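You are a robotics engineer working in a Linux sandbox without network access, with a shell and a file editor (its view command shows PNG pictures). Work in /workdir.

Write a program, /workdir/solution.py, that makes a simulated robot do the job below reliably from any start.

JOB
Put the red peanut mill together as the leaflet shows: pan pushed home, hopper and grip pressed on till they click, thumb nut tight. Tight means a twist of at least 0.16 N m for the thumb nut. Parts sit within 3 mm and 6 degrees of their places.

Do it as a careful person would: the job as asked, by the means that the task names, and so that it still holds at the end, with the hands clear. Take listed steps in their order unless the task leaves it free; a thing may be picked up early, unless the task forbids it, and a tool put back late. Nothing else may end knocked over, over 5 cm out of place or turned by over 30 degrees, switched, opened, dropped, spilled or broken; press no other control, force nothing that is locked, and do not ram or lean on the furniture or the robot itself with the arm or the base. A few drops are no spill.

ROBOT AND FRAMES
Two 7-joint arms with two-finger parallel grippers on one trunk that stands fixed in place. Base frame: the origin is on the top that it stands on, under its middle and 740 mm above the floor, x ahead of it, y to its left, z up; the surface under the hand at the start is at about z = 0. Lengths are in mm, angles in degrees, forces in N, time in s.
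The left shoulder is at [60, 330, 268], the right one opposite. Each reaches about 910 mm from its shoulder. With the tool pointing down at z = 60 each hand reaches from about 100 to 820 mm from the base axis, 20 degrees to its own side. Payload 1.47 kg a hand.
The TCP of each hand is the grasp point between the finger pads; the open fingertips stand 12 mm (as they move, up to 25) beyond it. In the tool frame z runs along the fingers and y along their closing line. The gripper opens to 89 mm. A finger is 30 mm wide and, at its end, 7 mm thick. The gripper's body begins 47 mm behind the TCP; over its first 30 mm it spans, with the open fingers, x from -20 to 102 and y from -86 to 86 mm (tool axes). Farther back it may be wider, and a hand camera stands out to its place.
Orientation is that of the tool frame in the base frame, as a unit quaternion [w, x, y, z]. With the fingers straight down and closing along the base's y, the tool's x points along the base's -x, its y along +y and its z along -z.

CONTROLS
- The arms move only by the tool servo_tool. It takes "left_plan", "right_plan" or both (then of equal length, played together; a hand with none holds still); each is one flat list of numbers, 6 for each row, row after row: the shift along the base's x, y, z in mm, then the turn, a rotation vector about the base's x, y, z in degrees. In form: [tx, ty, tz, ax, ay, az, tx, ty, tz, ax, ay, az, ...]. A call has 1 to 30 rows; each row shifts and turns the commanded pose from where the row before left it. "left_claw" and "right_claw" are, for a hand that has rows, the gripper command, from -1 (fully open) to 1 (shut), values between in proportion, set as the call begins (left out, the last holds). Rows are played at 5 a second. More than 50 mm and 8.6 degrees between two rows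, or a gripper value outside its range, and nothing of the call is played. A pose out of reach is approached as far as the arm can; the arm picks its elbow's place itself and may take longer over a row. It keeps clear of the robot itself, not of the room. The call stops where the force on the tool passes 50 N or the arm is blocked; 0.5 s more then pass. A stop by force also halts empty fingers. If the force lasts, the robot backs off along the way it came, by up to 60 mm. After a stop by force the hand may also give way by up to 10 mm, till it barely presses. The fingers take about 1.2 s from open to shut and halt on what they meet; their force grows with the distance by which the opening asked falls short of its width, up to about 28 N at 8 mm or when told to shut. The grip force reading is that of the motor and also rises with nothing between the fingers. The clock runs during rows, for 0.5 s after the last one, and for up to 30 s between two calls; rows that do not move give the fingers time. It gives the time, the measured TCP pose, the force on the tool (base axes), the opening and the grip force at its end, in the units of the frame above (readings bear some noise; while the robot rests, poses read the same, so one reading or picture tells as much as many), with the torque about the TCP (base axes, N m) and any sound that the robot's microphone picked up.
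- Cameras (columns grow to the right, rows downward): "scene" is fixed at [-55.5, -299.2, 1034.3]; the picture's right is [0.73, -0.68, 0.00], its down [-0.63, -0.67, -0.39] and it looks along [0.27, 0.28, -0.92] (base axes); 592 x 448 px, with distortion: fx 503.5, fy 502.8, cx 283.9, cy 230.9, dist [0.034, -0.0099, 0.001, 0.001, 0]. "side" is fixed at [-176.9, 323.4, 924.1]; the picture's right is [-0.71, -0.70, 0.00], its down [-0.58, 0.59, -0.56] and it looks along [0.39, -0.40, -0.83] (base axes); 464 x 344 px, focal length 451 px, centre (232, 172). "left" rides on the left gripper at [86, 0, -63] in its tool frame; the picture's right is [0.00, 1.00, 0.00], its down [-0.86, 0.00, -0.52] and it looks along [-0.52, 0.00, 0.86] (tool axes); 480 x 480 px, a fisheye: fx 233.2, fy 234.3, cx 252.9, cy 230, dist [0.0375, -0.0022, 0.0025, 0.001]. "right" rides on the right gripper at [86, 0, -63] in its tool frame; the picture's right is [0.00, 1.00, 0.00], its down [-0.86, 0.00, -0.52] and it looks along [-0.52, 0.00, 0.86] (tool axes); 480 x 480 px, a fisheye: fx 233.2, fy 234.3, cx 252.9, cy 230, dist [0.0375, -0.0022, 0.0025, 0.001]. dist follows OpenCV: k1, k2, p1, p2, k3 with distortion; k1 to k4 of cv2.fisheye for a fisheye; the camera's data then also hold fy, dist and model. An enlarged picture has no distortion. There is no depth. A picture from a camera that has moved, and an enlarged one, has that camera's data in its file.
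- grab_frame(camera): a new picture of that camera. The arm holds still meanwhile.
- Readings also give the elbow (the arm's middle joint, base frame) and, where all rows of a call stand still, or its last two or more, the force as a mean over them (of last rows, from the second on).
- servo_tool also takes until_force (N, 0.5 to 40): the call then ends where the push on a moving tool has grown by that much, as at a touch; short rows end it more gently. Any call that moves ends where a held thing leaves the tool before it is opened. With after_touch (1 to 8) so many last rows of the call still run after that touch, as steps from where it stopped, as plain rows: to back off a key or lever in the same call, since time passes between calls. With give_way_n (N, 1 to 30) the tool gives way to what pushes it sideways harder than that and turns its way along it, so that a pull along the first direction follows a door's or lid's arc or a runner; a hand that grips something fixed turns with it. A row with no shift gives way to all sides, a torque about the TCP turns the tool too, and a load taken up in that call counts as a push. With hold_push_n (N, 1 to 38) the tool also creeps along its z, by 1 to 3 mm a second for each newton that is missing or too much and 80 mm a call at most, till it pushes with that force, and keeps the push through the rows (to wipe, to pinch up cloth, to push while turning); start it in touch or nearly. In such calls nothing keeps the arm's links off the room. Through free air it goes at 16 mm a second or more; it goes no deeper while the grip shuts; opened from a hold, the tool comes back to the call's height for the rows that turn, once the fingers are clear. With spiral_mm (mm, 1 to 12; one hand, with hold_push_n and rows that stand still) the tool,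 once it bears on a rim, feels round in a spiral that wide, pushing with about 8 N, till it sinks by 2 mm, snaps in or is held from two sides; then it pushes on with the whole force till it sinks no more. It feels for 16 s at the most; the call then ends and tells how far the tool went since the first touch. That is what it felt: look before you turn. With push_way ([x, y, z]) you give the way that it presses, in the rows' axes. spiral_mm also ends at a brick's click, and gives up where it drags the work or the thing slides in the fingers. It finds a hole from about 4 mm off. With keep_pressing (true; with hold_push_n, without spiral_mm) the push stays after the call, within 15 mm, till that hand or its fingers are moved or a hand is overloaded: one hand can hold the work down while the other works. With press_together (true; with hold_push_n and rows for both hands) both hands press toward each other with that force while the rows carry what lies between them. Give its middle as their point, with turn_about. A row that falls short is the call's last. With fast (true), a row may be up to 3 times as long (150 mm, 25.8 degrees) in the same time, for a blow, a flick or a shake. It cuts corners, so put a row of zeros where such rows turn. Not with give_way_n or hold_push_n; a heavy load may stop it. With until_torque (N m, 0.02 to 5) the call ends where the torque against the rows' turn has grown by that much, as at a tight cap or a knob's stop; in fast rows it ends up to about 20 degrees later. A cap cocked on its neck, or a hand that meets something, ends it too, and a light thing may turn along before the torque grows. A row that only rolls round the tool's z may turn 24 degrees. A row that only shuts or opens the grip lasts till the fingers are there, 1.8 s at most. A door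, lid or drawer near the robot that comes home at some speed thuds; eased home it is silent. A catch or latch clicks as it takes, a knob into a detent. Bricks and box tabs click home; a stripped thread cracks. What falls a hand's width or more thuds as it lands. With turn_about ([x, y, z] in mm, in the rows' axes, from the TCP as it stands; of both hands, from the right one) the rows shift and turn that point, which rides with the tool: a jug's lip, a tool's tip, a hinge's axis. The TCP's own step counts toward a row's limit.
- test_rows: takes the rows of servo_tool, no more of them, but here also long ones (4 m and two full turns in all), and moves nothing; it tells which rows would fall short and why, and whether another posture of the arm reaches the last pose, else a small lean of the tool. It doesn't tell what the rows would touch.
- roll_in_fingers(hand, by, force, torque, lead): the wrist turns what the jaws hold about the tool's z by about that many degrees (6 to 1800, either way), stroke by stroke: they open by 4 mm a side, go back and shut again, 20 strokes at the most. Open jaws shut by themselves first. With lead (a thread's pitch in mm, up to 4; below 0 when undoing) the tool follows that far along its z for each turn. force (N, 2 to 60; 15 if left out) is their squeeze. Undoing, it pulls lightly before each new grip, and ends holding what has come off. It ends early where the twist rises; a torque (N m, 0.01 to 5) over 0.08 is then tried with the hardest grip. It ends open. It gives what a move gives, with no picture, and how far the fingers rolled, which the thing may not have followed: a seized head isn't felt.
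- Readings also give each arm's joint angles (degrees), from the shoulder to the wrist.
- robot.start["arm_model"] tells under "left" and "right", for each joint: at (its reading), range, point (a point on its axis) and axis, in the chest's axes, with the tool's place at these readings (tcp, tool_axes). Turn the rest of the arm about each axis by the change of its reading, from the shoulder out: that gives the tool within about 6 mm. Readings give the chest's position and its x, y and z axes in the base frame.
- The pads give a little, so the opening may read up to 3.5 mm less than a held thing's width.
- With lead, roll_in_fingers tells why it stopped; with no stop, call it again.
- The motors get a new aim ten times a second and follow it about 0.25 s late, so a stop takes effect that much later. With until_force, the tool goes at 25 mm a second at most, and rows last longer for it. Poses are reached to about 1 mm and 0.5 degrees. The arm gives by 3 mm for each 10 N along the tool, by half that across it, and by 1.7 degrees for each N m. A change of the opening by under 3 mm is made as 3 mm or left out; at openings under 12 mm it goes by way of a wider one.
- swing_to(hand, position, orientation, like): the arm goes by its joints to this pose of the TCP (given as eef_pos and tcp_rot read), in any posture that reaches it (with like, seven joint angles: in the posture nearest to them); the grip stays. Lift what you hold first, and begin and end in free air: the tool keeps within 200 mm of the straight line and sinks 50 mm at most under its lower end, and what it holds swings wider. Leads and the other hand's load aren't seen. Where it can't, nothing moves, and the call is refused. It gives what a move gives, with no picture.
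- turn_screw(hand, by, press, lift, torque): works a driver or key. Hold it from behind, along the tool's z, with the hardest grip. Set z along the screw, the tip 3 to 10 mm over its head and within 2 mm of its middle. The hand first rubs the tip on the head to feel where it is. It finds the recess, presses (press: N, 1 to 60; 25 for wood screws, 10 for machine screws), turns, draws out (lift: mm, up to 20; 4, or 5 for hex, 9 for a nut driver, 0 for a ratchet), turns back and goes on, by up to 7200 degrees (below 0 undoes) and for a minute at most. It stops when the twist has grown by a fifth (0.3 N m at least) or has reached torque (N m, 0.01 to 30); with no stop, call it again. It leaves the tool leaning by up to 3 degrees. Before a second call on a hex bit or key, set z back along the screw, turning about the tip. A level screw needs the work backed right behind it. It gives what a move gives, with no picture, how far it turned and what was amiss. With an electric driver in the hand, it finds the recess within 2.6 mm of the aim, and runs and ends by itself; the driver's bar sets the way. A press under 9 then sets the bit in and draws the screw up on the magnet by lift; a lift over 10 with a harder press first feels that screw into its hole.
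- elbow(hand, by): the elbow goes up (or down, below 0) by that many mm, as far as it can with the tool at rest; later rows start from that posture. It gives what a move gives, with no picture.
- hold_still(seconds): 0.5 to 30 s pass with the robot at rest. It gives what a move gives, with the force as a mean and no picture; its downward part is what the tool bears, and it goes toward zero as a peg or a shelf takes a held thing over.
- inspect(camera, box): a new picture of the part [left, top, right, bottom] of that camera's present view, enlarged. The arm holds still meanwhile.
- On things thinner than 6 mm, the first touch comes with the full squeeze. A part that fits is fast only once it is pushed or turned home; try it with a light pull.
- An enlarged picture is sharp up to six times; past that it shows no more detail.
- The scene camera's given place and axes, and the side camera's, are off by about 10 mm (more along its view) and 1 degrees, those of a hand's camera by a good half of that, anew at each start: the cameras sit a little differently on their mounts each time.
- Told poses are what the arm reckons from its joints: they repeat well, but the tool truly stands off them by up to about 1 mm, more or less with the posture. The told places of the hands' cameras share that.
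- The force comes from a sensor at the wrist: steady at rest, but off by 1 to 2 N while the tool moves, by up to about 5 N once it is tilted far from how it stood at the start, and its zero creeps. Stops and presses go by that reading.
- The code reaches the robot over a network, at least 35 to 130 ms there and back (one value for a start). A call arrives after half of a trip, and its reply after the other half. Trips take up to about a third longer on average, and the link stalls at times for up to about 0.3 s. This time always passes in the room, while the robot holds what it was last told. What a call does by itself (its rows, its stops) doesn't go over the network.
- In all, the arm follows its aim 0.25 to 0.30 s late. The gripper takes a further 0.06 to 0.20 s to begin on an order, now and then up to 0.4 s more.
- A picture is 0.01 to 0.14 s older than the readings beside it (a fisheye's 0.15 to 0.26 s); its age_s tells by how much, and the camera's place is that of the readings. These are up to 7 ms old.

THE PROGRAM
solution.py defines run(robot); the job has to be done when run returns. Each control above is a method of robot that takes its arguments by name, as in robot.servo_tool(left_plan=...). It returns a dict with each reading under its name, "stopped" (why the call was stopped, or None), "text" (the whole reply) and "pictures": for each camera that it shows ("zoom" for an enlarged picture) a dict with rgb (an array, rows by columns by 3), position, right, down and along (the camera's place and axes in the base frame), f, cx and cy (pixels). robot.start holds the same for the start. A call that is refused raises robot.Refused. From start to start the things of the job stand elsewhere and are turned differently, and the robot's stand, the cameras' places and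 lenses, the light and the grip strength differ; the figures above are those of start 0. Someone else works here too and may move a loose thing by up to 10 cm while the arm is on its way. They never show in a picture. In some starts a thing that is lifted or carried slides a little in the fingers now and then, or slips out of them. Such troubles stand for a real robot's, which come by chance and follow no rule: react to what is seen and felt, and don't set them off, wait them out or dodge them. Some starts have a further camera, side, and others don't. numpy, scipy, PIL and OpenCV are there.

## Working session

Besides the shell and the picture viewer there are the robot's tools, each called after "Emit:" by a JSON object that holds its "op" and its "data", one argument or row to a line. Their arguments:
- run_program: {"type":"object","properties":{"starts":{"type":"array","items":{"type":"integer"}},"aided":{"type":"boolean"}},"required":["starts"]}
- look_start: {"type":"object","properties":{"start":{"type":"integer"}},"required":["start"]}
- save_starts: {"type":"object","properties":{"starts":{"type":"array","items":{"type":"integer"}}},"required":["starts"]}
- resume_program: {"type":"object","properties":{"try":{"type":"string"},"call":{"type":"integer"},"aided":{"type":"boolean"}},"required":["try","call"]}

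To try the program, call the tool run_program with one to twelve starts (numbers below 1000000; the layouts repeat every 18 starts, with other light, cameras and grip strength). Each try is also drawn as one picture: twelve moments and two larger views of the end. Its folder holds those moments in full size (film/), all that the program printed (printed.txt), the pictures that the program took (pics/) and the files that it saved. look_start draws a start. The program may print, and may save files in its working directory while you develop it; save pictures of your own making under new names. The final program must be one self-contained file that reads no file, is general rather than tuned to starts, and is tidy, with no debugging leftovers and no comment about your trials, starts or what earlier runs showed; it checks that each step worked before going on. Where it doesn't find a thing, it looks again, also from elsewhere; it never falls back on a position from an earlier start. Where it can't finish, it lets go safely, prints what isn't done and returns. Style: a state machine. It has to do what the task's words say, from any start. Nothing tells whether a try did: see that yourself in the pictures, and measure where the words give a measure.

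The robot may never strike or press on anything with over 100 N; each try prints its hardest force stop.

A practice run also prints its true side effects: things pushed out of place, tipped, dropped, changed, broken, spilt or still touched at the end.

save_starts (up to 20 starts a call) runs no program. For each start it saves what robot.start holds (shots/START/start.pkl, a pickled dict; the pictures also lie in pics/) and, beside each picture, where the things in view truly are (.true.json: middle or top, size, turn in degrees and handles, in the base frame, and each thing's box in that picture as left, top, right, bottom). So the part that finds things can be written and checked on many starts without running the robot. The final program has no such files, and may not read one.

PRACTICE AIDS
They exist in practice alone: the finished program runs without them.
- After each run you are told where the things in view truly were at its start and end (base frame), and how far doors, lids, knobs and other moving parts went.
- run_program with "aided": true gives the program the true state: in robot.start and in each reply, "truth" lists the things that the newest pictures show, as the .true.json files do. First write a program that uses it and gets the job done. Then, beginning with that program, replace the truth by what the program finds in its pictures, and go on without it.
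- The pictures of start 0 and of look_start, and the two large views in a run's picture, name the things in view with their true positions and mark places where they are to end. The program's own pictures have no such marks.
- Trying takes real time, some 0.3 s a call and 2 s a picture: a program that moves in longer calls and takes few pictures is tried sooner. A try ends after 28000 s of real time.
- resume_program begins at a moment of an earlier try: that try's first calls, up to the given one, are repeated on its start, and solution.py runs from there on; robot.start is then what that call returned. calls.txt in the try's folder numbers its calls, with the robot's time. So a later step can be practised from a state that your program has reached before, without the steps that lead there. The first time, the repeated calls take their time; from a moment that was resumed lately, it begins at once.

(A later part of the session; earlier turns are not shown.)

```bash
cd /workdir && cat src/k_job.py
```

```text
# ---------------------------------------------------------------- the job

ORDER = ("pan", "burr", "auger", "hopper", "cover", "crank", "nut", "grip")
CLICKS = ("hopper", "grip")
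CATCH = 1.5
TOLERANCE = 2.2
MOST_SETBACKS = 10
MOST_REPEATS = 25

# The parts that have to be felt home, and how far short of their seats they can be worked on.
SLACK = {"pan": 65, "hopper": 6, "nut": 12, "grip": 8}


def inward(name):
    """The way that a part goes in, in the frame of its seat."""
    return EY if name == "pan" else -EZ


class Job(Worker):
    """The state machine: each state does one step, checks it and returns the next state."""

    def __init__(self, robot):
        super().__init__(Rig(robot), World())
        self.planner = Planner(self.rig.arms, self.world)
        self.felt, self.last_seen, self.reviewed = set(), {}, False
        self.setbacks, self.repeats = Counter(), Counter()
        self.part = self.hand = self.path = None
        self.cameras = []

    def run(self):
        state = self.survey
        while state:
            state = self.advance(state)

    def advance(self, state):
        try:
            self.repeats[self.part, state.__name__] += 1
            if self.repeats[self.part, state.__name__] > MOST_REPEATS and state != self.give_up:
                return self.give_up
            return state()
        except Trouble as trouble:
            print(f"{self.part or 'bench'}, {state.__name__}: {trouble}")
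            self.setbacks[self.part] += 1
            if self.setbacks[self.part] >= MOST_SETBACKS:
                return self.give_up
            return self.follow_mill if isinstance(trouble, Moved) else self.recover

    # ---- what the states share

    def seat(self):
        return self.world.mill @ self.world.seat(self.part)

    def short(self, name):
        """How far a part that is in the mill stands short of its seat."""
        return -(inv(self.world.seat(name)) @ self.world.seats[name])[:3, 3] @ inward(name)

    def done(self, name):
        if name not in self.world.seats or self.short(name) > TOLERANCE:
            return False
        if name == "crank":
            return abs(heading(self.world.seats[name][:3, 0])) < 3.2
        return name in self.felt or name not in SLACK

    def front(self):
        """The side from which the part is best seen in the mill, if there is one."""
        return -self.world.mill[:3, 1] * (self.part == "pan")

    def tool_for(self, station):
        """The tool's pose that brings the held part to a station of its path, which is given from its seat."""
        return self.seat() @ station @ self.load[self.hand].pose

    def focus(self, station):
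        return apply(self.seat() @ station, (0, 45, 20) if self.part == "pan" else (0, 0, 0))

    def bring(self, options, at_mill):
        """Takes the held part to the start of a path, and measures there how it sits in the hand."""
        name, hand, grasp = self.part, self.hand, self.load[self.hand]
        option = self.begin(options)
        self.check_hold(hand)
        self.path = inv(self.seat()) @ option.detail
        watched = self.watch(hand, self.focus(self.path[1]), option.way[1], self.swept(option), self.front() * at_mill)
        self.cameras = [hand] + [other(hand)] * watched
        point = apply(self.held(hand), BODIES[name].centre) - 45 * EZ
        self.measure(hand, self.cameras, point, 125, at_mill)
        slid, turned = gap(self.load[hand].pose, grasp.pose)
        if slid > 5 or turned > 7:
            raise Trouble("it has shifted in the fingers")

    def line_up(self, station):
        """Brings the held part to a station, as the cameras see it."""
        for _ in range(3):
            before = self.tool_for(station)
            self.measure(self.hand, self.cameras, self.focus(station), 75, True)
            shifted, turned = gap(self.tool_for(station), before)
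            if shifted > 6 or turned > 7:
                raise Trouble("it has shifted in the fingers")
            self.creep(self.hand, self.tool_for(station))
            if shifted < 1 and turned < 1.5:
                break

    def fit_in_mill(self, views, point, shorts, spread):
        """Looks for the part at some distances short of its seat."""
        name, world, way = self.part, self.world, inward(self.part)
        self.anchor(views, point, name, self.seat() @ pose(-way * shorts[0]))
        spin = heading(world.seats[name][:3, 0]) - world.square if name == "crank" and name in world.seats else 0
        guesses = [self.seat() @ pose(-way * short) @ turn(EZ, spin) for short in shorts]
        return best_fit(BODIES[name], guesses, views, np.r_[1 + 2 * np.abs(way), 2, 2, 2] * spread,
                        world.mounted(name), frame=self.seat(), play=0.2)

    def sits(self, fit):
        """Notes how the part sits if the fit shows it in the mill as it should be; tells whether it does."""
        name, world, way = self.part, self.world, inward(self.part)
        off = inv(self.seat()) @ fit.pose
        short, aside = -off[:3, 3] @ way, np.linalg.norm(np.cross(off[:3, 3], way))
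        if fit.score < 0.3 or aside > 2.5 or angle(off[:3, 2], EZ) > 5.5 or short > SLACK.get(name, TOLERANCE):
            return False
        if short > TOLERANCE:
            self.felt.discard(name)
        world.seats[name] = world.seat(name) @ pose(-way * short * (name in SLACK and name not in self.felt))
        if name == "crank":
            world.square = 0.0
            world.turn_crank(inv(world.mill) @ fit.pose)
        return True

    def take_in_place(self):
        """Takes hold of the part where it sits in the mill."""
        place = self.world.mill @ self.world.seats[self.part]
        path = np.array([place, place, self.seat() if self.part == "crank" else place])
        hand = self.take(self.planner.picks(self.part, place, [(path, 0)]), place)
        self.cameras = [hand]
        return hand

    def free_hands(self):
        """Takes the hands out into free air; they keep only a loose part that they still hold."""
        for hand, load in self.load.items():
            if load and (not self.holding(hand) or load.name in self.world.seats):
                self.last_seen[load.name] = apply(self.held(hand), BODIES[load.name].centre)
                self.let_go(hand)
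            self.withdraw(hand)

    # ---- the states

    def survey(self):
        """Finds the mill, the furniture and the parts, and calibrates the cameras on the mill."""
        world = self.world
        world.mill = None
        shots = self.sweep()
        views = [view for _, _, view in shots]
        world.mill = find_mill(views, world.assembly())
        if world.mill is None:
            raise Trouble("the mill wasn't found")
        for hand in HANDS:
            self.calibrate(hand)
        for hand, tool, view in shots:
            view.camera = tool @ self.rig.mounts[hand]
        world.board, world.leaflet = find_furniture(views, world.mounted())
        chart = Chart(views)
        for name in RESTS:
            self.locate(name, chart, tumbled=False)
        return self.choose

    def choose(self):
        """Goes on with the first part that isn't done."""
        self.part = next((name for name in ORDER if not self.done(name)), None)
        if self.part is None:
            return self.review
        if self.part in self.world.seats:
            return {"crank": self.straighten, "nut": self.tighten}.get(self.part, self.press)
        if self.part not in self.world.loose:
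            return self.seek
        return self.gauge if self.part == "crank" else self.pick

    def seek(self):
        """Looks for the part round the place where it was last seen, and on the mill."""
        last, mill = self.last_seen.pop(self.part, None), apply(self.world.mill, (0, -10, 80))
        if last is None:
            return self.take_stock
        if self.locate(self.part, Chart(self.views_round(last))):
            return self.choose
        if self.locate(self.part, Chart(self.close_views(mill, 125), range(16, 170, 8), around(mill, 110)), 2):
            return self.choose
        return self.take_stock

    def take_stock(self):
        """Looks all over the bench for the parts that aren't in the mill; any of them may have been moved."""
        chart = Chart([view for _, _, view in self.sweep()])
        for name, place in list(self.world.loose.items()):
            self.examine(name, place)
        if not self.locate(self.part, chart, 6 + self.setbacks[self.part]):
            raise Trouble("it wasn't found")
        return self.choose

    def gauge(self):
        """Finds how the auger's square is turned."""
        auger = self.world.mill @ SEATS["auger"]
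        views = self.close_views(apply(auger, SQUARE.centre), 25)
        fit = best_fit(SQUARE, [auger @ turn(EZ, spin) for spin in range(0, 90, 15)], views,
                       (1, 1, 0.7, 0.2, 0.2, 7), self.world.mounted("auger"))
        if fit.score < 0.25:
            raise Moved("the auger's square wasn't made out")
        self.world.square = wrap(heading((inv(auger) @ fit.pose)[:3, 0]), 90)
        return self.carry if any(self.load.values()) else self.pick

    def pick(self):
        """Takes the part so that it can go into the mill or, failing that, be set down in a better place."""
        name, place = self.part, self.world.loose[self.part]
        options = self.planner.picks(name, place, self.planner.seating(name))
        if not options or options[0].cost > 7 or self.setbacks[name]:
            options = cheapest(options + self.planner.detours(name, place, 3 + 3 * self.repeats[name, "set_down"]))
        self.last_seen[name] = apply(place, BODIES[name].centre)
        self.hand = self.take(options, place)
        del self.world.loose[name]
        self.withdraw(self.hand)
        self.check_hold(self.hand)
        return self.carry

    def carry(self):
        """Brings the part over the mill, if it is held so that it can go in."""
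        options = self.planner.fittings(self.hand, self.load[self.hand])
        if not options or options[0].cost > 6 + 3 * self.repeats[self.part, "set_down"]:
            return self.set_down
        self.bring(options, True)
        return self.insert

    def set_down(self):
        """Stands the part on a free spot, to be taken anew."""
        self.bring(self.planner.set_downs(self.hand, self.load[self.hand]), False)
        hand, (above, near, spot) = self.hand, self.path
        self.exits[hand] = [self.tool_for(above)]
        if self.creep(hand, self.tool_for(near)):
            raise Trouble("the spot to set it down on isn't free")
        self.ease(hand, [shift(z=height) @ self.tool_for(spot) for height in (8, 4, 2, 0, -2, -4)], -EZ, 2)
        place = self.held(hand)
        self.let_go(hand)
        self.last_seen[self.part] = apply(place, BODIES[self.part].centre)
        self.examine(self.part, place)
        return self.choose

    def insert(self):
        """Lines the part up just short of its place and eases it in."""
        hand, name, way, (entry, gate, stop, *_) = self.hand, self.part, inward(self.part), self.path
        length = back = (stop - gate)[:3, 3] @ way
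        self.exits[hand] = [self.tool_for(entry)]
        if self.creep(hand, self.tool_for(gate)):
            raise Trouble("it met something on its way to the mill")
        self.exits[hand].append(self.tool_for(gate))
        for across, along in (0, 0), (0, 0), *arc(0.8, count=4):
            self.line_up(raised(stop, -way * back))
            aim = raised(stop, across * EX + along * np.cross(way, EX))
            steps = [d for d in np.arange(-1, back - 1, 2)[::-1] if d < 7 or d > length - 17 or d % 16 == 15]
            self.ease(hand, [self.tool_for(raised(aim, -way * d)) for d in steps], self.seat()[:3, :3] @ way, 3)
            self.check_hold(hand)
            short = (stop - inv(self.seat()) @ self.held(hand))[:3, 3] @ way
            if short < 1.5 + CATCH * (name in CLICKS):
                break
            back = min(length, short + 4)
            self.creep(hand, self.tool_for(raised(stop, -way * back)))
        else:
            raise Trouble("it wouldn't go in")
        self.exits[hand] = [shift(z=(entry - stop)[2, 3]) @ self.rig.tool(hand)]
        self.world.seats[name] = self.world.seat(name) @ pose(way * (way @ stop[:3, 3]))
        self.felt.discard(name)
        if name == "crank":
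            self.swivel(hand)
        if name == "nut" and self.screw_down(hand):
            self.felt.add(name)
            self.world.seats[name] = SEATS[name]
        self.let_go(hand)
        return self.verify

    def verify(self):
        """Looks at the part in the mill from where the hands are and, in doubt, from better places."""
        name, world = self.part, self.world
        short = self.short(name) if name in world.seats else 0
        point = apply(self.seat(), (0, -short, 20) if name == "pan" else BODIES[name].centre)
        views, self.cameras = [self.rig.look(hand, point, 80) for hand in self.cameras], []
        if views and self.sits(self.fit_in_mill(views, point, [short], 1)):
            return self.choose
        shorts = [short, *np.arange(0, np.abs(GATES[name]).max(), 9)]
        fit = self.fit_in_mill(self.close_views(point, 90, self.front()), point, shorts, 2.5)
        if not self.sits(fit):
            print(f"The {name} doesn't sit in its place.")
            world.seats.pop(name, None)
            self.last_seen[name] = point
            if fit.score > 0.25:
                self.examine(name, fit.pose)
        return self.choose

    def press(self):
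        """Pushes the pan home, or presses the hopper or the grip on till it clicks."""
        name, world = self.part, self.world
        option = self.begin(self.planner.pushes(name, max(0, self.short(name))), lambda option: option.detail[0])
        hand, (above, ready, end), left = option.hand, option.way, option.detail[1]
        way, point = unit((end - ready)[:3, 3]), self.seat()[:3, 3]
        self.anchor([self.rig.look(hand, point, 100)], point, name, world.mill @ world.seats[name])
        self.exits[hand], snaps = [above], self.rig.snaps
        if self.creep(hand, ready):
            raise Trouble(f"the {hand} hand met something on its way to push")
        self.exits[hand].append(ready)
        self.creep(hand, raised(end, -4 * way))
        goals = [raised(end, way * d) for d in ([0] if left else np.arange(-2, 16, 1.5))]
        touched = self.ease(hand, goals, way, 28 if name in CLICKS else 4)
        missing = (end - self.rig.tool(hand))[:3, 3] @ way
        self.withdraw(hand)
        if missing > 3 or not (touched or left):
            raise Trouble("it wasn't felt to go home")
        world.seats[name] = world.seat(name) @ pose(-inward(name) * left)
        if self.rig.snaps > snaps or not (left or name in CLICKS):
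            self.felt.add(name)
        elif name in CLICKS and self.repeats[name, "press"] % 2 == 0:
            return self.tug
        self.cameras = [hand]
        return self.verify

    def tug(self):
        """Tries a part that wasn't heard to click with a light pull; if it comes off it is put on anew."""
        self.hand = hand = self.take_in_place()
        held_fast = self.ease(hand, [shift(z=height) @ self.rig.tool(hand) for height in (1.5, 3, 4.5, 6)], EZ, 4)
        self.check_hold(hand)
        if held_fast:
            self.felt.add(self.part)
            self.let_go(hand)
            return self.verify
        del self.world.seats[self.part]
        self.withdraw(hand)
        return self.carry

    def straighten(self):
        """Takes the crank where it sits and turns it to its heading; the nut has to be tried again after that."""
        hand = self.take_in_place()
        self.felt.discard("nut")
        self.swivel(hand)
        self.let_go(hand)
        return self.verify

    def tighten(self):
        """Takes the nut where it sits and rolls it on."""
        hand = self.take_in_place()
        if not self.screw_down(hand):
            raise Trouble("it didn't get tight")
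        self.felt.add("nut")
        self.world.seats["nut"] = SEATS["nut"]
        self.let_go(hand)
        return self.verify

    def review(self):
        """Makes sure that the later steps haven't shaken the pan out, and takes the hands clear."""
        if not self.reviewed:
            self.part, self.reviewed = "pan", True
            return self.verify
        for hand in HANDS:
            self.retire(hand)
        print("The mill is assembled.")

    def recover(self):
        """Gets the hands free and goes on from what they hold."""
        self.free_hands()
        self.cameras = []
        if self.world.leaflet is None:
            return self.survey
        if any(self.load.values()):
            return self.gauge if self.part == "crank" else self.carry
        if self.part is None:
            return self.choose
        self.world.loose.pop(self.part, None)
        last = self.last_seen.get(self.part)
        at_mill = last is not None and np.hypot(*(last - self.seat()[:3, 3])[:2]) < (100 if self.part == "pan" else 45)
        return self.verify if at_mill or self.part in self.world.seats else self.choose

    def follow_mill(self):
        """Finds the mill anew, and how its crank is turned."""
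        self.free_hands()
        world, last = self.world, self.world.mill
        world.mill = None
        try:
            found = find_mill(self.views_round(last[:3, 3]), world.assembly())
            if found is None:
                found = find_mill([view for _, _, view in self.sweep()], world.assembly())
        finally:
            world.mill = last
        if found is not None:
            world.mill = last = found
        views = self.close_views(apply(last, (0, 0, 90)), 125)
        fit = Fit(world.assembly(), last, views, (4, 4, 0.7, 0.2, 0.2, 2))
        if fit.score < 0.3:
            raise Moved("the mill wasn't found")
        world.mill = level(fit.pose, BOARD_TOP)
        if "crank" in world.seats:
            guesses = [world.mill @ turn(EZ, spin) @ world.seats["crank"] for spin in range(0, 360, 12)]
            fit = best_fit(BODIES["crank"], guesses, views, (0.6, 0.6, 0.6, 1, 1, 6), world.mounted("crank"),
                           pivot=np.zeros(3))
            world.turn_crank(inv(world.mill) @ fit.pose)
        return self.recover

    def give_up(self):
        """Sets down what is held, takes the hands clear and tells what is left."""
        with contextlib.suppress(Trouble):
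            self.free_hands()
            if any(self.load.values()):
                self.set_down()
        for hand in HANDS:
            with contextlib.suppress(Trouble):
                if self.load[hand]:
                    self.exits[hand] = [self.rig.tool(hand)]
                    self.creep(hand, shift(z=-self.rig.tool(hand)[2, 3]) @ self.rig.tool(hand))
                    self.let_go(hand)
                self.retire(hand)
        print("Not done:", ", ".join(name for name in ORDER if not self.done(name)) or "the last check")


def run(robot):
    Job(robot).run()
```

```bash
cd /workdir && grep -n "^DROPS\|^RESUME\|^STOP_AFTER" solution.py && ls runs | tail -12 && cat tools/dev.py | head -80
```

```text
2198:RESUME=None   # (try, call)
2199:STOP_AFTER=None
2298:DROPS={n:['lift','tumble','entry'] for n in ORDER}
025_start3
025_start8
026_start26
026_start27
026_start33
026_start34
028_start19
028_start26
028_start30
028_start34
029_start0
grip0.npy
import glob,pickle,time,sys,json,inspect,os
SRC=sorted(glob.glob('/workdir/src/*.py'))
for _f in SRC: exec(compile(open(_f).read(),_f,'exec'))
np.set_printoptions(precision=2,suppress=True,linewidth=170)
def told(p):
    u,_,v=np.linalg.svd(np.c_[p['right'],p['down'],p['along']]); return pose(p['position'],u@v)
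def old_view(f,he=None):
    p=pickle.load(open(f,'rb')); C=told(p)
    x=np.load(f"/workdir/runs/004_start0/he_{p['cam'][0]}.npy") if he is None else he
    v=View(p,C@twist(np.r_[x[:3],x[3:]/300])); v.p=p; return v
def draw(view,pieces,T,others=(),size=480,off=None,im=None,col=(0,255,0),gain=1.3):
    s=size/view.rgb.shape[1]
    if im is None: im=cv2.resize((255*(view.rgb[:,:,::-1]/255.)**(1/gain)).astype(np.uint8),None,fx=s,fy=s,interpolation=cv2.INTER_CUBIC)
    rows=visible_edges(pieces,T,view,others)
    if len(rows):
      for u,v in (view.project(rows[:,:3])+.5)*s-.5: cv2.circle(im,(int(u*16),int(v*16)),12,col,-1,cv2.LINE_AA,4)
    return im
def tile(ims,cols,out='/workdir/view/a.png'):
    H=max(i.shape[0] for i in ims);W=max(i.shape[1] for i in ims)
    ims=[np.pad(i,((0,H-i.shape[0]),(0,W-i.shape[1]),(0,0))) for i in ims]
    while len(ims)%cols: ims.append(np.zeros_like(ims[0]))
    cv2.imwrite(out,np.vstack([np.hstack(ims[i:i+cols]) for i in range(0,len(ims),cols)]))
def label(im,t,y=14): cv2.putText(im,t,(3,y),0,0.45,(0,0,0),3);cv2.putText(im,t,(3,y),0,0.45,(0,255,255),1); return im
def load_view(f):
    t=pickle.load(open(f,'rb')); return View({'rgb':t[0],'f':t[2][0],'fy':t[2][1],'cx':t[3][0],'cy':t[3][1]},t[1])
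I4=np.eye(4)
NAMES={'peanut mill':'mill','catch pan':'pan','ring burr':'burr','auger':'auger','hopper cover':'cover','crank':'crank','hopper':'hopper','thumb nut':'nut','crank grip':'grip','mill leaflet':'leaflet','mill board':'board'}
def truth(s):
    return {NAMES[t['name']]:t for f in glob.glob(f'/workdir/shots/{s}/pics/000_*.true.json') for t in json.load(open(f))['things'] if t['name'] in NAMES}
def survey(s):
    f=sorted(glob.glob(f'/workdir/runs/*_start{s}/survey.pkl'))[-1]; d=pickle.load(open(f,'rb'))
    d['views']=[View({'rgb':rgb,'f':fo[0],'fy':fo[1],'cx':m[0],'cy':m[1]},T@d['mounts'][h],gripper_screens(T,88.8)) for h,T,rgb,fo,m in d['shots']]
    return d
ORDER=['pan','burr','auger','hopper','cover','crank','nut','grip']
def world_of(s):
    w=World(); tr=truth(s); w.mill,w.board,w.leaflet,w.loose=pickle.load(open(f'/workdir/shots/{s}/world.pkl','rb'))
    for n,T in w.loose.items():
        b=BODIES[n]
        if tr[n]['tilt']==0: T=level(T,0)
        T=T.copy(); T[:3,3]+=np.array(tr[n]['centre'])-apply(T,b.centre); w.loose[n]=T
    st=pickle.load(open(f'/workdir/shots/{s}/start.pkl','rb')); chest = pose(st["chest position"], np.array(st["chest axes"]).T)
    return w,{h:Arm(st['arm_model'][h],chest) for h in HANDS}
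def describe(G):
    z=G[:3,2]; y=G[:3,1]; yaw=heading(np.cross(y,EZ)); f=turn(EZ,yaw)[:3,0]
    return f"yaw {yaw:4.0f} lean {np.degrees(np.arctan2(z@f,-z[2])):4.0f} at {np.round(G[:3,3])}"
TN={id(b):n for n,b in BODIES.items()}; TN.update({id(TABLE):'table',id(STAND):'stand',id(FOOT):'foot',id(BACK_WALL):'wall',id(CLUTTER):'clutter'})
def worst(things,poses,balls):
    poses=list(poses); r=[(min(room_among([t],carried(p,balls))[0] for p in poses),TN.get(id(t[0]),'?')) for t in things]; r.sort(); return f'{r[0][1]} {r[0][0]:.1f}'
def explain(arms,o,things,opening):
    arm=arms[o.hand]; q=[o.posture]
    for T in o.way[1:]: q.append(arm.solve(T[None],q[-1],12)[0][0])
    q=np.array(q); b=whole_arm(arm,q); r=sorted((room_among([t],b[:,3:11]).min(),TN.get(id(t[0]),'?')) for t in things)[0]
    return f"pads {worst(things,stations(o.way[None]),pad_balls(opening))}; shell {worst(things,stations(o.way[None]),shell_balls(opening))}; strain {arm.strain(q).max():.1f} links {r[1]} {r[0]:.0f} self {room_between(b[:,8:],b[:,:3]).min()+10:.0f} q {q[-1].round().astype(int).tolist()}"
class _R:
    Refused=Exception
def job_at(run,call=None):
    f=sorted(glob.glob(f'/workdir/runs/{run}/ck_*.pkl')); f=f[-1] if call is None else f'/workdir/runs/{run}/ck_{call:04d}.pkl'
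    c=pickle.load(open(f,'rb')); r=_R(); r.start=c['start']; job=Job(r)
    job.rig.now=c['now']; job.rig.mounts,job.rig.aims=c['rig']; job.world.__dict__.update(c['world']); job.__dict__.update(c['job'])
    job.load={h:Grasp(*g) if g else None for h,g in job.load.items()}
    return job
```

Emit:
{"op": "run_program", "data": {
  "starts": [4,13],
  "aided": true
}}

```text
start 4: the program ran to its end; ended at 451 s after 253 calls; force stops 0; side effects: none; picture: runs/030_start4/film.png
truly, at the start (base frame, mm): peanut mill middle [278.0, 34.0, 90.0], turned -94.0 degrees; catch pan middle [351.0, 189.0, 26.0], turned 64.0 degrees; ring burr middle [169.0, 193.0, 12.0], turned 135.0 degrees; auger middle [430.0, -213.0, 54.0], turned -13.0 degrees; hopper cover middle [385.0, 289.0, 17.0], turned -92.0 degrees; crank middle [233.0, -65.0, 21.0], turned 7.0 degrees; hopper middle [262.0, 307.0, 36.0], turned 17.0 degrees; thumb nut middle [451.0, 274.0, 16.0], turned -56.0 degrees; crank grip middle [221.0, -188.0, 22.0], turned 112.0 degrees; mill leaflet middle [605.0, -7.0, 133.0], turned -91.0 degrees; mill board middle [328.0, 31.0, 12.0], turned -94.0 degrees
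truly, at the end (base frame, mm): peanut mill middle [278.0, 34.0, 90.0], turned -94.0 degrees; catch pan middle [386.0, 229.0, 34.0], turned -97.0 degrees; ring burr middle [169.0, 193.0, 12.0], turned 135.0 degrees; auger middle [430.0, -213.0, 54.0], turned -13.0 degrees; hopper cover middle [385.0, 289.0, 17.0], turned -92.0 degrees; crank middle [233.0, -65.0, 21.0], turned 7.0 degrees; hopper middle [262.0, 307.0, 36.0], turned 17.0 degrees; thumb nut middle [451.0, 274.0, 16.0], turned -56.0 degrees; crank grip middle [221.0, -188.0, 22.0], turned 112.0 degrees
pan, pick: the pan isn't in the right hand
pan, pick: no way was found
pan, pick: no way was found
pan, pick: no way was found
pan, pick: no way was found
pan, pick: no way was found
pan, pick: no way was found
pan, pick: no way was found
pan, pick: no way was found
pan, pick: no way was found
Not done: pan, burr, auger, hopper, cover, crank, nut, grip

start 13: the program ran to its end; ended at 2526 s after 1598 calls; force stops 0; side effects: pm ring was dropped, not set down; pm rotor was dropped, not set down; pm pan was dropped, not set down; picture: runs/030_start13/film.png
truly, at the start (base frame, mm): peanut mill middle [279.0, 30.0, 90.0], turned -94.0 degrees; catch pan middle [264.0, 158.0, 26.0], turned 117.0 degrees; ring burr middle [448.0, -114.0, 20.0], turned 178.0 degrees; auger middle [377.0, -130.0, 54.0], turned -97.0 degrees; hopper cover middle [424.0, 173.0, 17.0], turned 172.0 degrees; crank middle [268.0, -248.0, 21.0], turned -25.0 degrees; hopper middle [362.0, 328.0, 36.0], turned -70.0 degrees; thumb nut middle [262.0, 338.0, 16.0], turned -4.0 degrees; crank grip middle [441.0, -248.0, 22.0], turned 25.0 degrees; mill leaflet middle [608.0, -2.0, 133.0], turned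 -91.0 degrees; mill board middle [329.0, 27.0, 12.0], turned -94.0 degrees
truly, at the end (base frame, mm): peanut mill middle [281.0, 26.0, 90.0], turned -94.0 degrees; catch pan middle [284.0, 25.0, 36.0], turned -95.0 degrees; ring burr middle [301.0, 24.0, 82.0], turned 86.0 degrees; auger middle [301.0, 24.0, 116.0], turned 34.0 degrees; hopper cover middle [424.0, 171.0, 17.0], turned 172.0 degrees; crank middle [269.0, -250.0, 21.0], turned -25.0 degrees; hopper middle [301.0, 23.0, 110.0], turned -151.0 degrees; thumb nut middle [262.0, 336.0, 16.0], turned -4.0 degrees; crank grip middle [442.0, -246.0, 21.0], turned 82.0 degrees
pan, pick: the pan isn't in the right hand
pan, pick: the pan isn't in the right hand
pan, carry: the pan isn't in the right hand
The pan doesn't sit in its place.
pan, pick: the pan isn't in the right hand
pan, carry: the right arm's swing was cut short: stopped (right hand): the held thing left the tool; the commanded pose is now the measured one
burr, pick: the burr isn't in the right hand
burr, pick: the burr isn't in the right hand
burr, carry: the burr isn't in the right hand
auger, pick: the auger isn't in the right hand
auger, pick: the auger isn't in the right hand
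auger, carry: the auger isn't in the left hand
The auger doesn't sit in its place.
hopper, pick: the hopper isn't in the left hand
hopper, pick: the hopper isn't in the left hand
hopper, carry: the hopper isn't in the left hand
Not done: hopper, cover, crank, nut, grip
```

```bash
cd /workdir && cut -c1-220 runs/030_start4/log.txt
```

```text
0 None survey (sim 0, real 0)
   mount 4 [0.63, 0.6, 0.57, 0.59] miss 0.42
   mount 4 [0.6, 0.58, 0.52, 0.59] miss 0.33
   examine 65 pan [0.6, 0.69] n1017 [351.5 189.2  26. ] tilt 0 yaw 64 
      -> True truth ([351.0, 189.0, 26.0], 'tilt', 0, 'yaw', 64.0, 'at', 65)
   examine 71 hopper [0.71, 0.74] n594 [261.7 307.4  36.7] tilt 0 yaw -0 
      -> True truth ([262.0, 307.0, 36.0], 'tilt', 0, 'yaw', 17.0, 'at', 71)
   examine 77 cover [0.76, 0.76] n674 [384.8 288.9  18.4] tilt 0 yaw 0 
      -> True truth ([385.0, 289.0, 17.0], 'tilt', 0, 'yaw', -92.0, 'at', 77)
   examine 85 crank [0.67, 0.61] n719 [232.6 -64.4  21.6] tilt 0 yaw 7 
      -> True truth ([233.0, -65.0, 21.0], 'tilt', 0, 'yaw', 7.0, 'at', 85)
   examine 92 burr [0.73, 0.62] n920 [169.2 193.1  13.4] tilt 0 yaw -45 
      -> True truth ([169.0, 193.0, 12.0], 'tilt', 0, 'yaw', 135.0, 'at', 92)
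   examine 104 auger [0.48, 0.7] n215 [ 430.3 -213.    54. ] tilt 1 yaw -0 
      -> True truth ([430.0, -213.0, 54.0], 'tilt', 0, 'yaw', -13.0, 'at', 104)
   examine 104 auger [0.48, 0.7] n215 [ 430.3 -213.    54. ] tilt 1 yaw -0 
      -> True truth ([430.0, -213.0, 54.0], 'tilt', 0, 'yaw', -13.0, 'at', 104)
   examine 110 nut [0.78, 0.82] n340 [451.1 274.2  17.2] tilt 0 yaw 0 
      -> True truth ([451.0, 274.0, 16.0], 'tilt', 0, 'yaw', -56.0, 'at', 110)
   examine 116 grip [0.71, 0.67] n393 [ 220.8 -187.4   22. ] tilt 83 yaw -147 
      -> True truth ([221.0, -188.0, 22.0], 'tilt', 83, 'yaw', 112.0, 'at', 116)
116 pan pick (sim 189, real 195)
   begin right cost 2.8 w14 yaw 90 lean -15 at [ -0.  -24.   42.2] q [71, 27, -12, 91, -11, 61, 92]
   confirm 121 pan [0.67] n509 [ 0.8 -0.7  0.2] [ 0.1 -0.3 -0.1] 
   confirm 124 pan [0.61] n341 [-0.4 -0.3  0.1] [-0.4 -0.2  0.1] 
   > 126 r  p [393.4, 168.7, 49.7] F [0.2, -0.2, 0.4] w 14.1
  ## DROP lift pan [350.8 188.4 154.3] tilt 0
   > 129 r ['heard: thud'] p [392.8, 168.0, 178.4] F [0.0, -0.1, 0.0] w 24.1
   > 131 r  p [392.7, 168.0, 178.3] F [0.0, -0.1, -0.2] w 0.0
  PRINT pan, pick: the pan isn't in the right hand
!! TROUBLE
131 pan recover (sim 221, real 222)
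132 pan seek (sim 223, real 223)
   examine 148 pan [0.62, 0.57] n776 [386. 229.  34.] tilt 90 yaw -120 
      -> True truth ([386.0, 229.0, 34.0], 'tilt', 90, 'yaw', -97.0, 'at', 148)
148 pan pick (sim 251, real 252)
  PRINT pan, pick: no way was found
!! TROUBLE
148 pan recover (sim 251, real 252)
148 pan seek (sim 251, real 252)
   examine 160 pan [0.58, 0.62] n771 [386.2 229.2  33.8] tilt 90 yaw -130 
      -> True truth ([386.0, 229.0, 34.0], 'tilt', 90, 'yaw', -97.0, 'at', 160)
160 pan pick (sim 273, real 277)
  PRINT pan, pick: no way was found
!! TROUBLE
160 pan recover (sim 273, real 277)
160 pan seek (sim 273, real 277)
   examine 172 pan [0.61, 0.58] n771 [386.  229.1  34.1] tilt 90 yaw -135 
      -> True truth ([386.0, 229.0, 34.0], 'tilt', 90, 'yaw', -97.0, 'at', 172)
172 pan pick (sim 296, real 306)
  PRINT pan, pick: no way was found
!! TROUBLE
172 pan recover (sim 296, real 307)
172 pan seek (sim 296, real 307)
   examine 184 pan [0.58, 0.62] n771 [386.  229.3  33.8] tilt 90 yaw -132 
      -> True truth ([386.0, 229.0, 34.0], 'tilt', 90, 'yaw', -97.0, 'at', 184)
184 pan pick (sim 319, real 336)
  PRINT pan, pick: no way was found
!! TROUBLE
184 pan recover (sim 319, real 336)
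184 pan seek (sim 319, real 336)
   examine 196 pan [0.62, 0.56] n772 [386. 229.  34.] tilt 90 yaw -127 
      -> True truth ([386.0, 229.0, 34.0], 'tilt', 90, 'yaw', -97.0, 'at', 196)
196 pan pick (sim 342, real 365)
  PRINT pan, pick: no way was found
!! TROUBLE
196 pan recover (sim 342, real 366)
196 pan seek (sim 342, real 366)
   examine 208 pan [0.57, 0.61] n774 [385.9 229.3  33.8] tilt 90 yaw -144 
      -> True truth ([386.0, 229.0, 34.0], 'tilt', 90, 'yaw', -97.0, 'at', 208)
208 pan pick (sim 366, real 394)
  PRINT pan, pick: no way was found
!! TROUBLE
208 pan recover (sim 366, real 395)
208 pan seek (sim 366, real 395)
   examine 220 pan [0.62, 0.58] n773 [386.1 229.3  33.8] tilt 90 yaw -142 
      -> True truth ([386.0, 229.0, 34.0], 'tilt', 90, 'yaw', -97.0, 'at', 220)
220 pan pick (sim 388, real 422)
  PRINT pan, pick: no way was found
!! TROUBLE
220 pan recover (sim 388, real 423)
220 pan seek (sim 388, real 423)
   examine 233 pan [0.26, 0.27] n323 [506.1  27.3  14.5] tilt 178 yaw -4 
      -> False truth ([386.0, 229.0, 34.0], 'tilt', 90, 'yaw', -97.0, 'at', 233)
   examine 239 pan [0.64, 0.53] n865 [386.2 228.6  34. ] tilt 91 yaw -85 
      -> True truth ([386.0, 229.0, 34.0], 'tilt', 90, 'yaw', -97.0, 'at', 239)
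239 pan pick (sim 424, real 461)
  PRINT pan, pick: no way was found
!! TROUBLE
239 pan recover (sim 424, real 462)
239 pan seek (sim 424, real 462)
   examine 251 pan [0.57, 0.61] n771 [386.2 229.1  33.9] tilt 90 yaw -138 
      -> True truth ([386.0, 229.0, 34.0], 'tilt', 90, 'yaw', -97.0, 'at', 251)
251 pan pick (sim 445, real 487)
  PRINT pan, pick: no way was found
!! TROUBLE
251 pan give_up (sim 445, real 488)
  PRINT Not done: pan, burr, auger, hopper, cover, crank, nut, grip
end 253 sim 451.3 real 491 {'pan': 10} mill [298.1  32.7   8. ] -94.2
```

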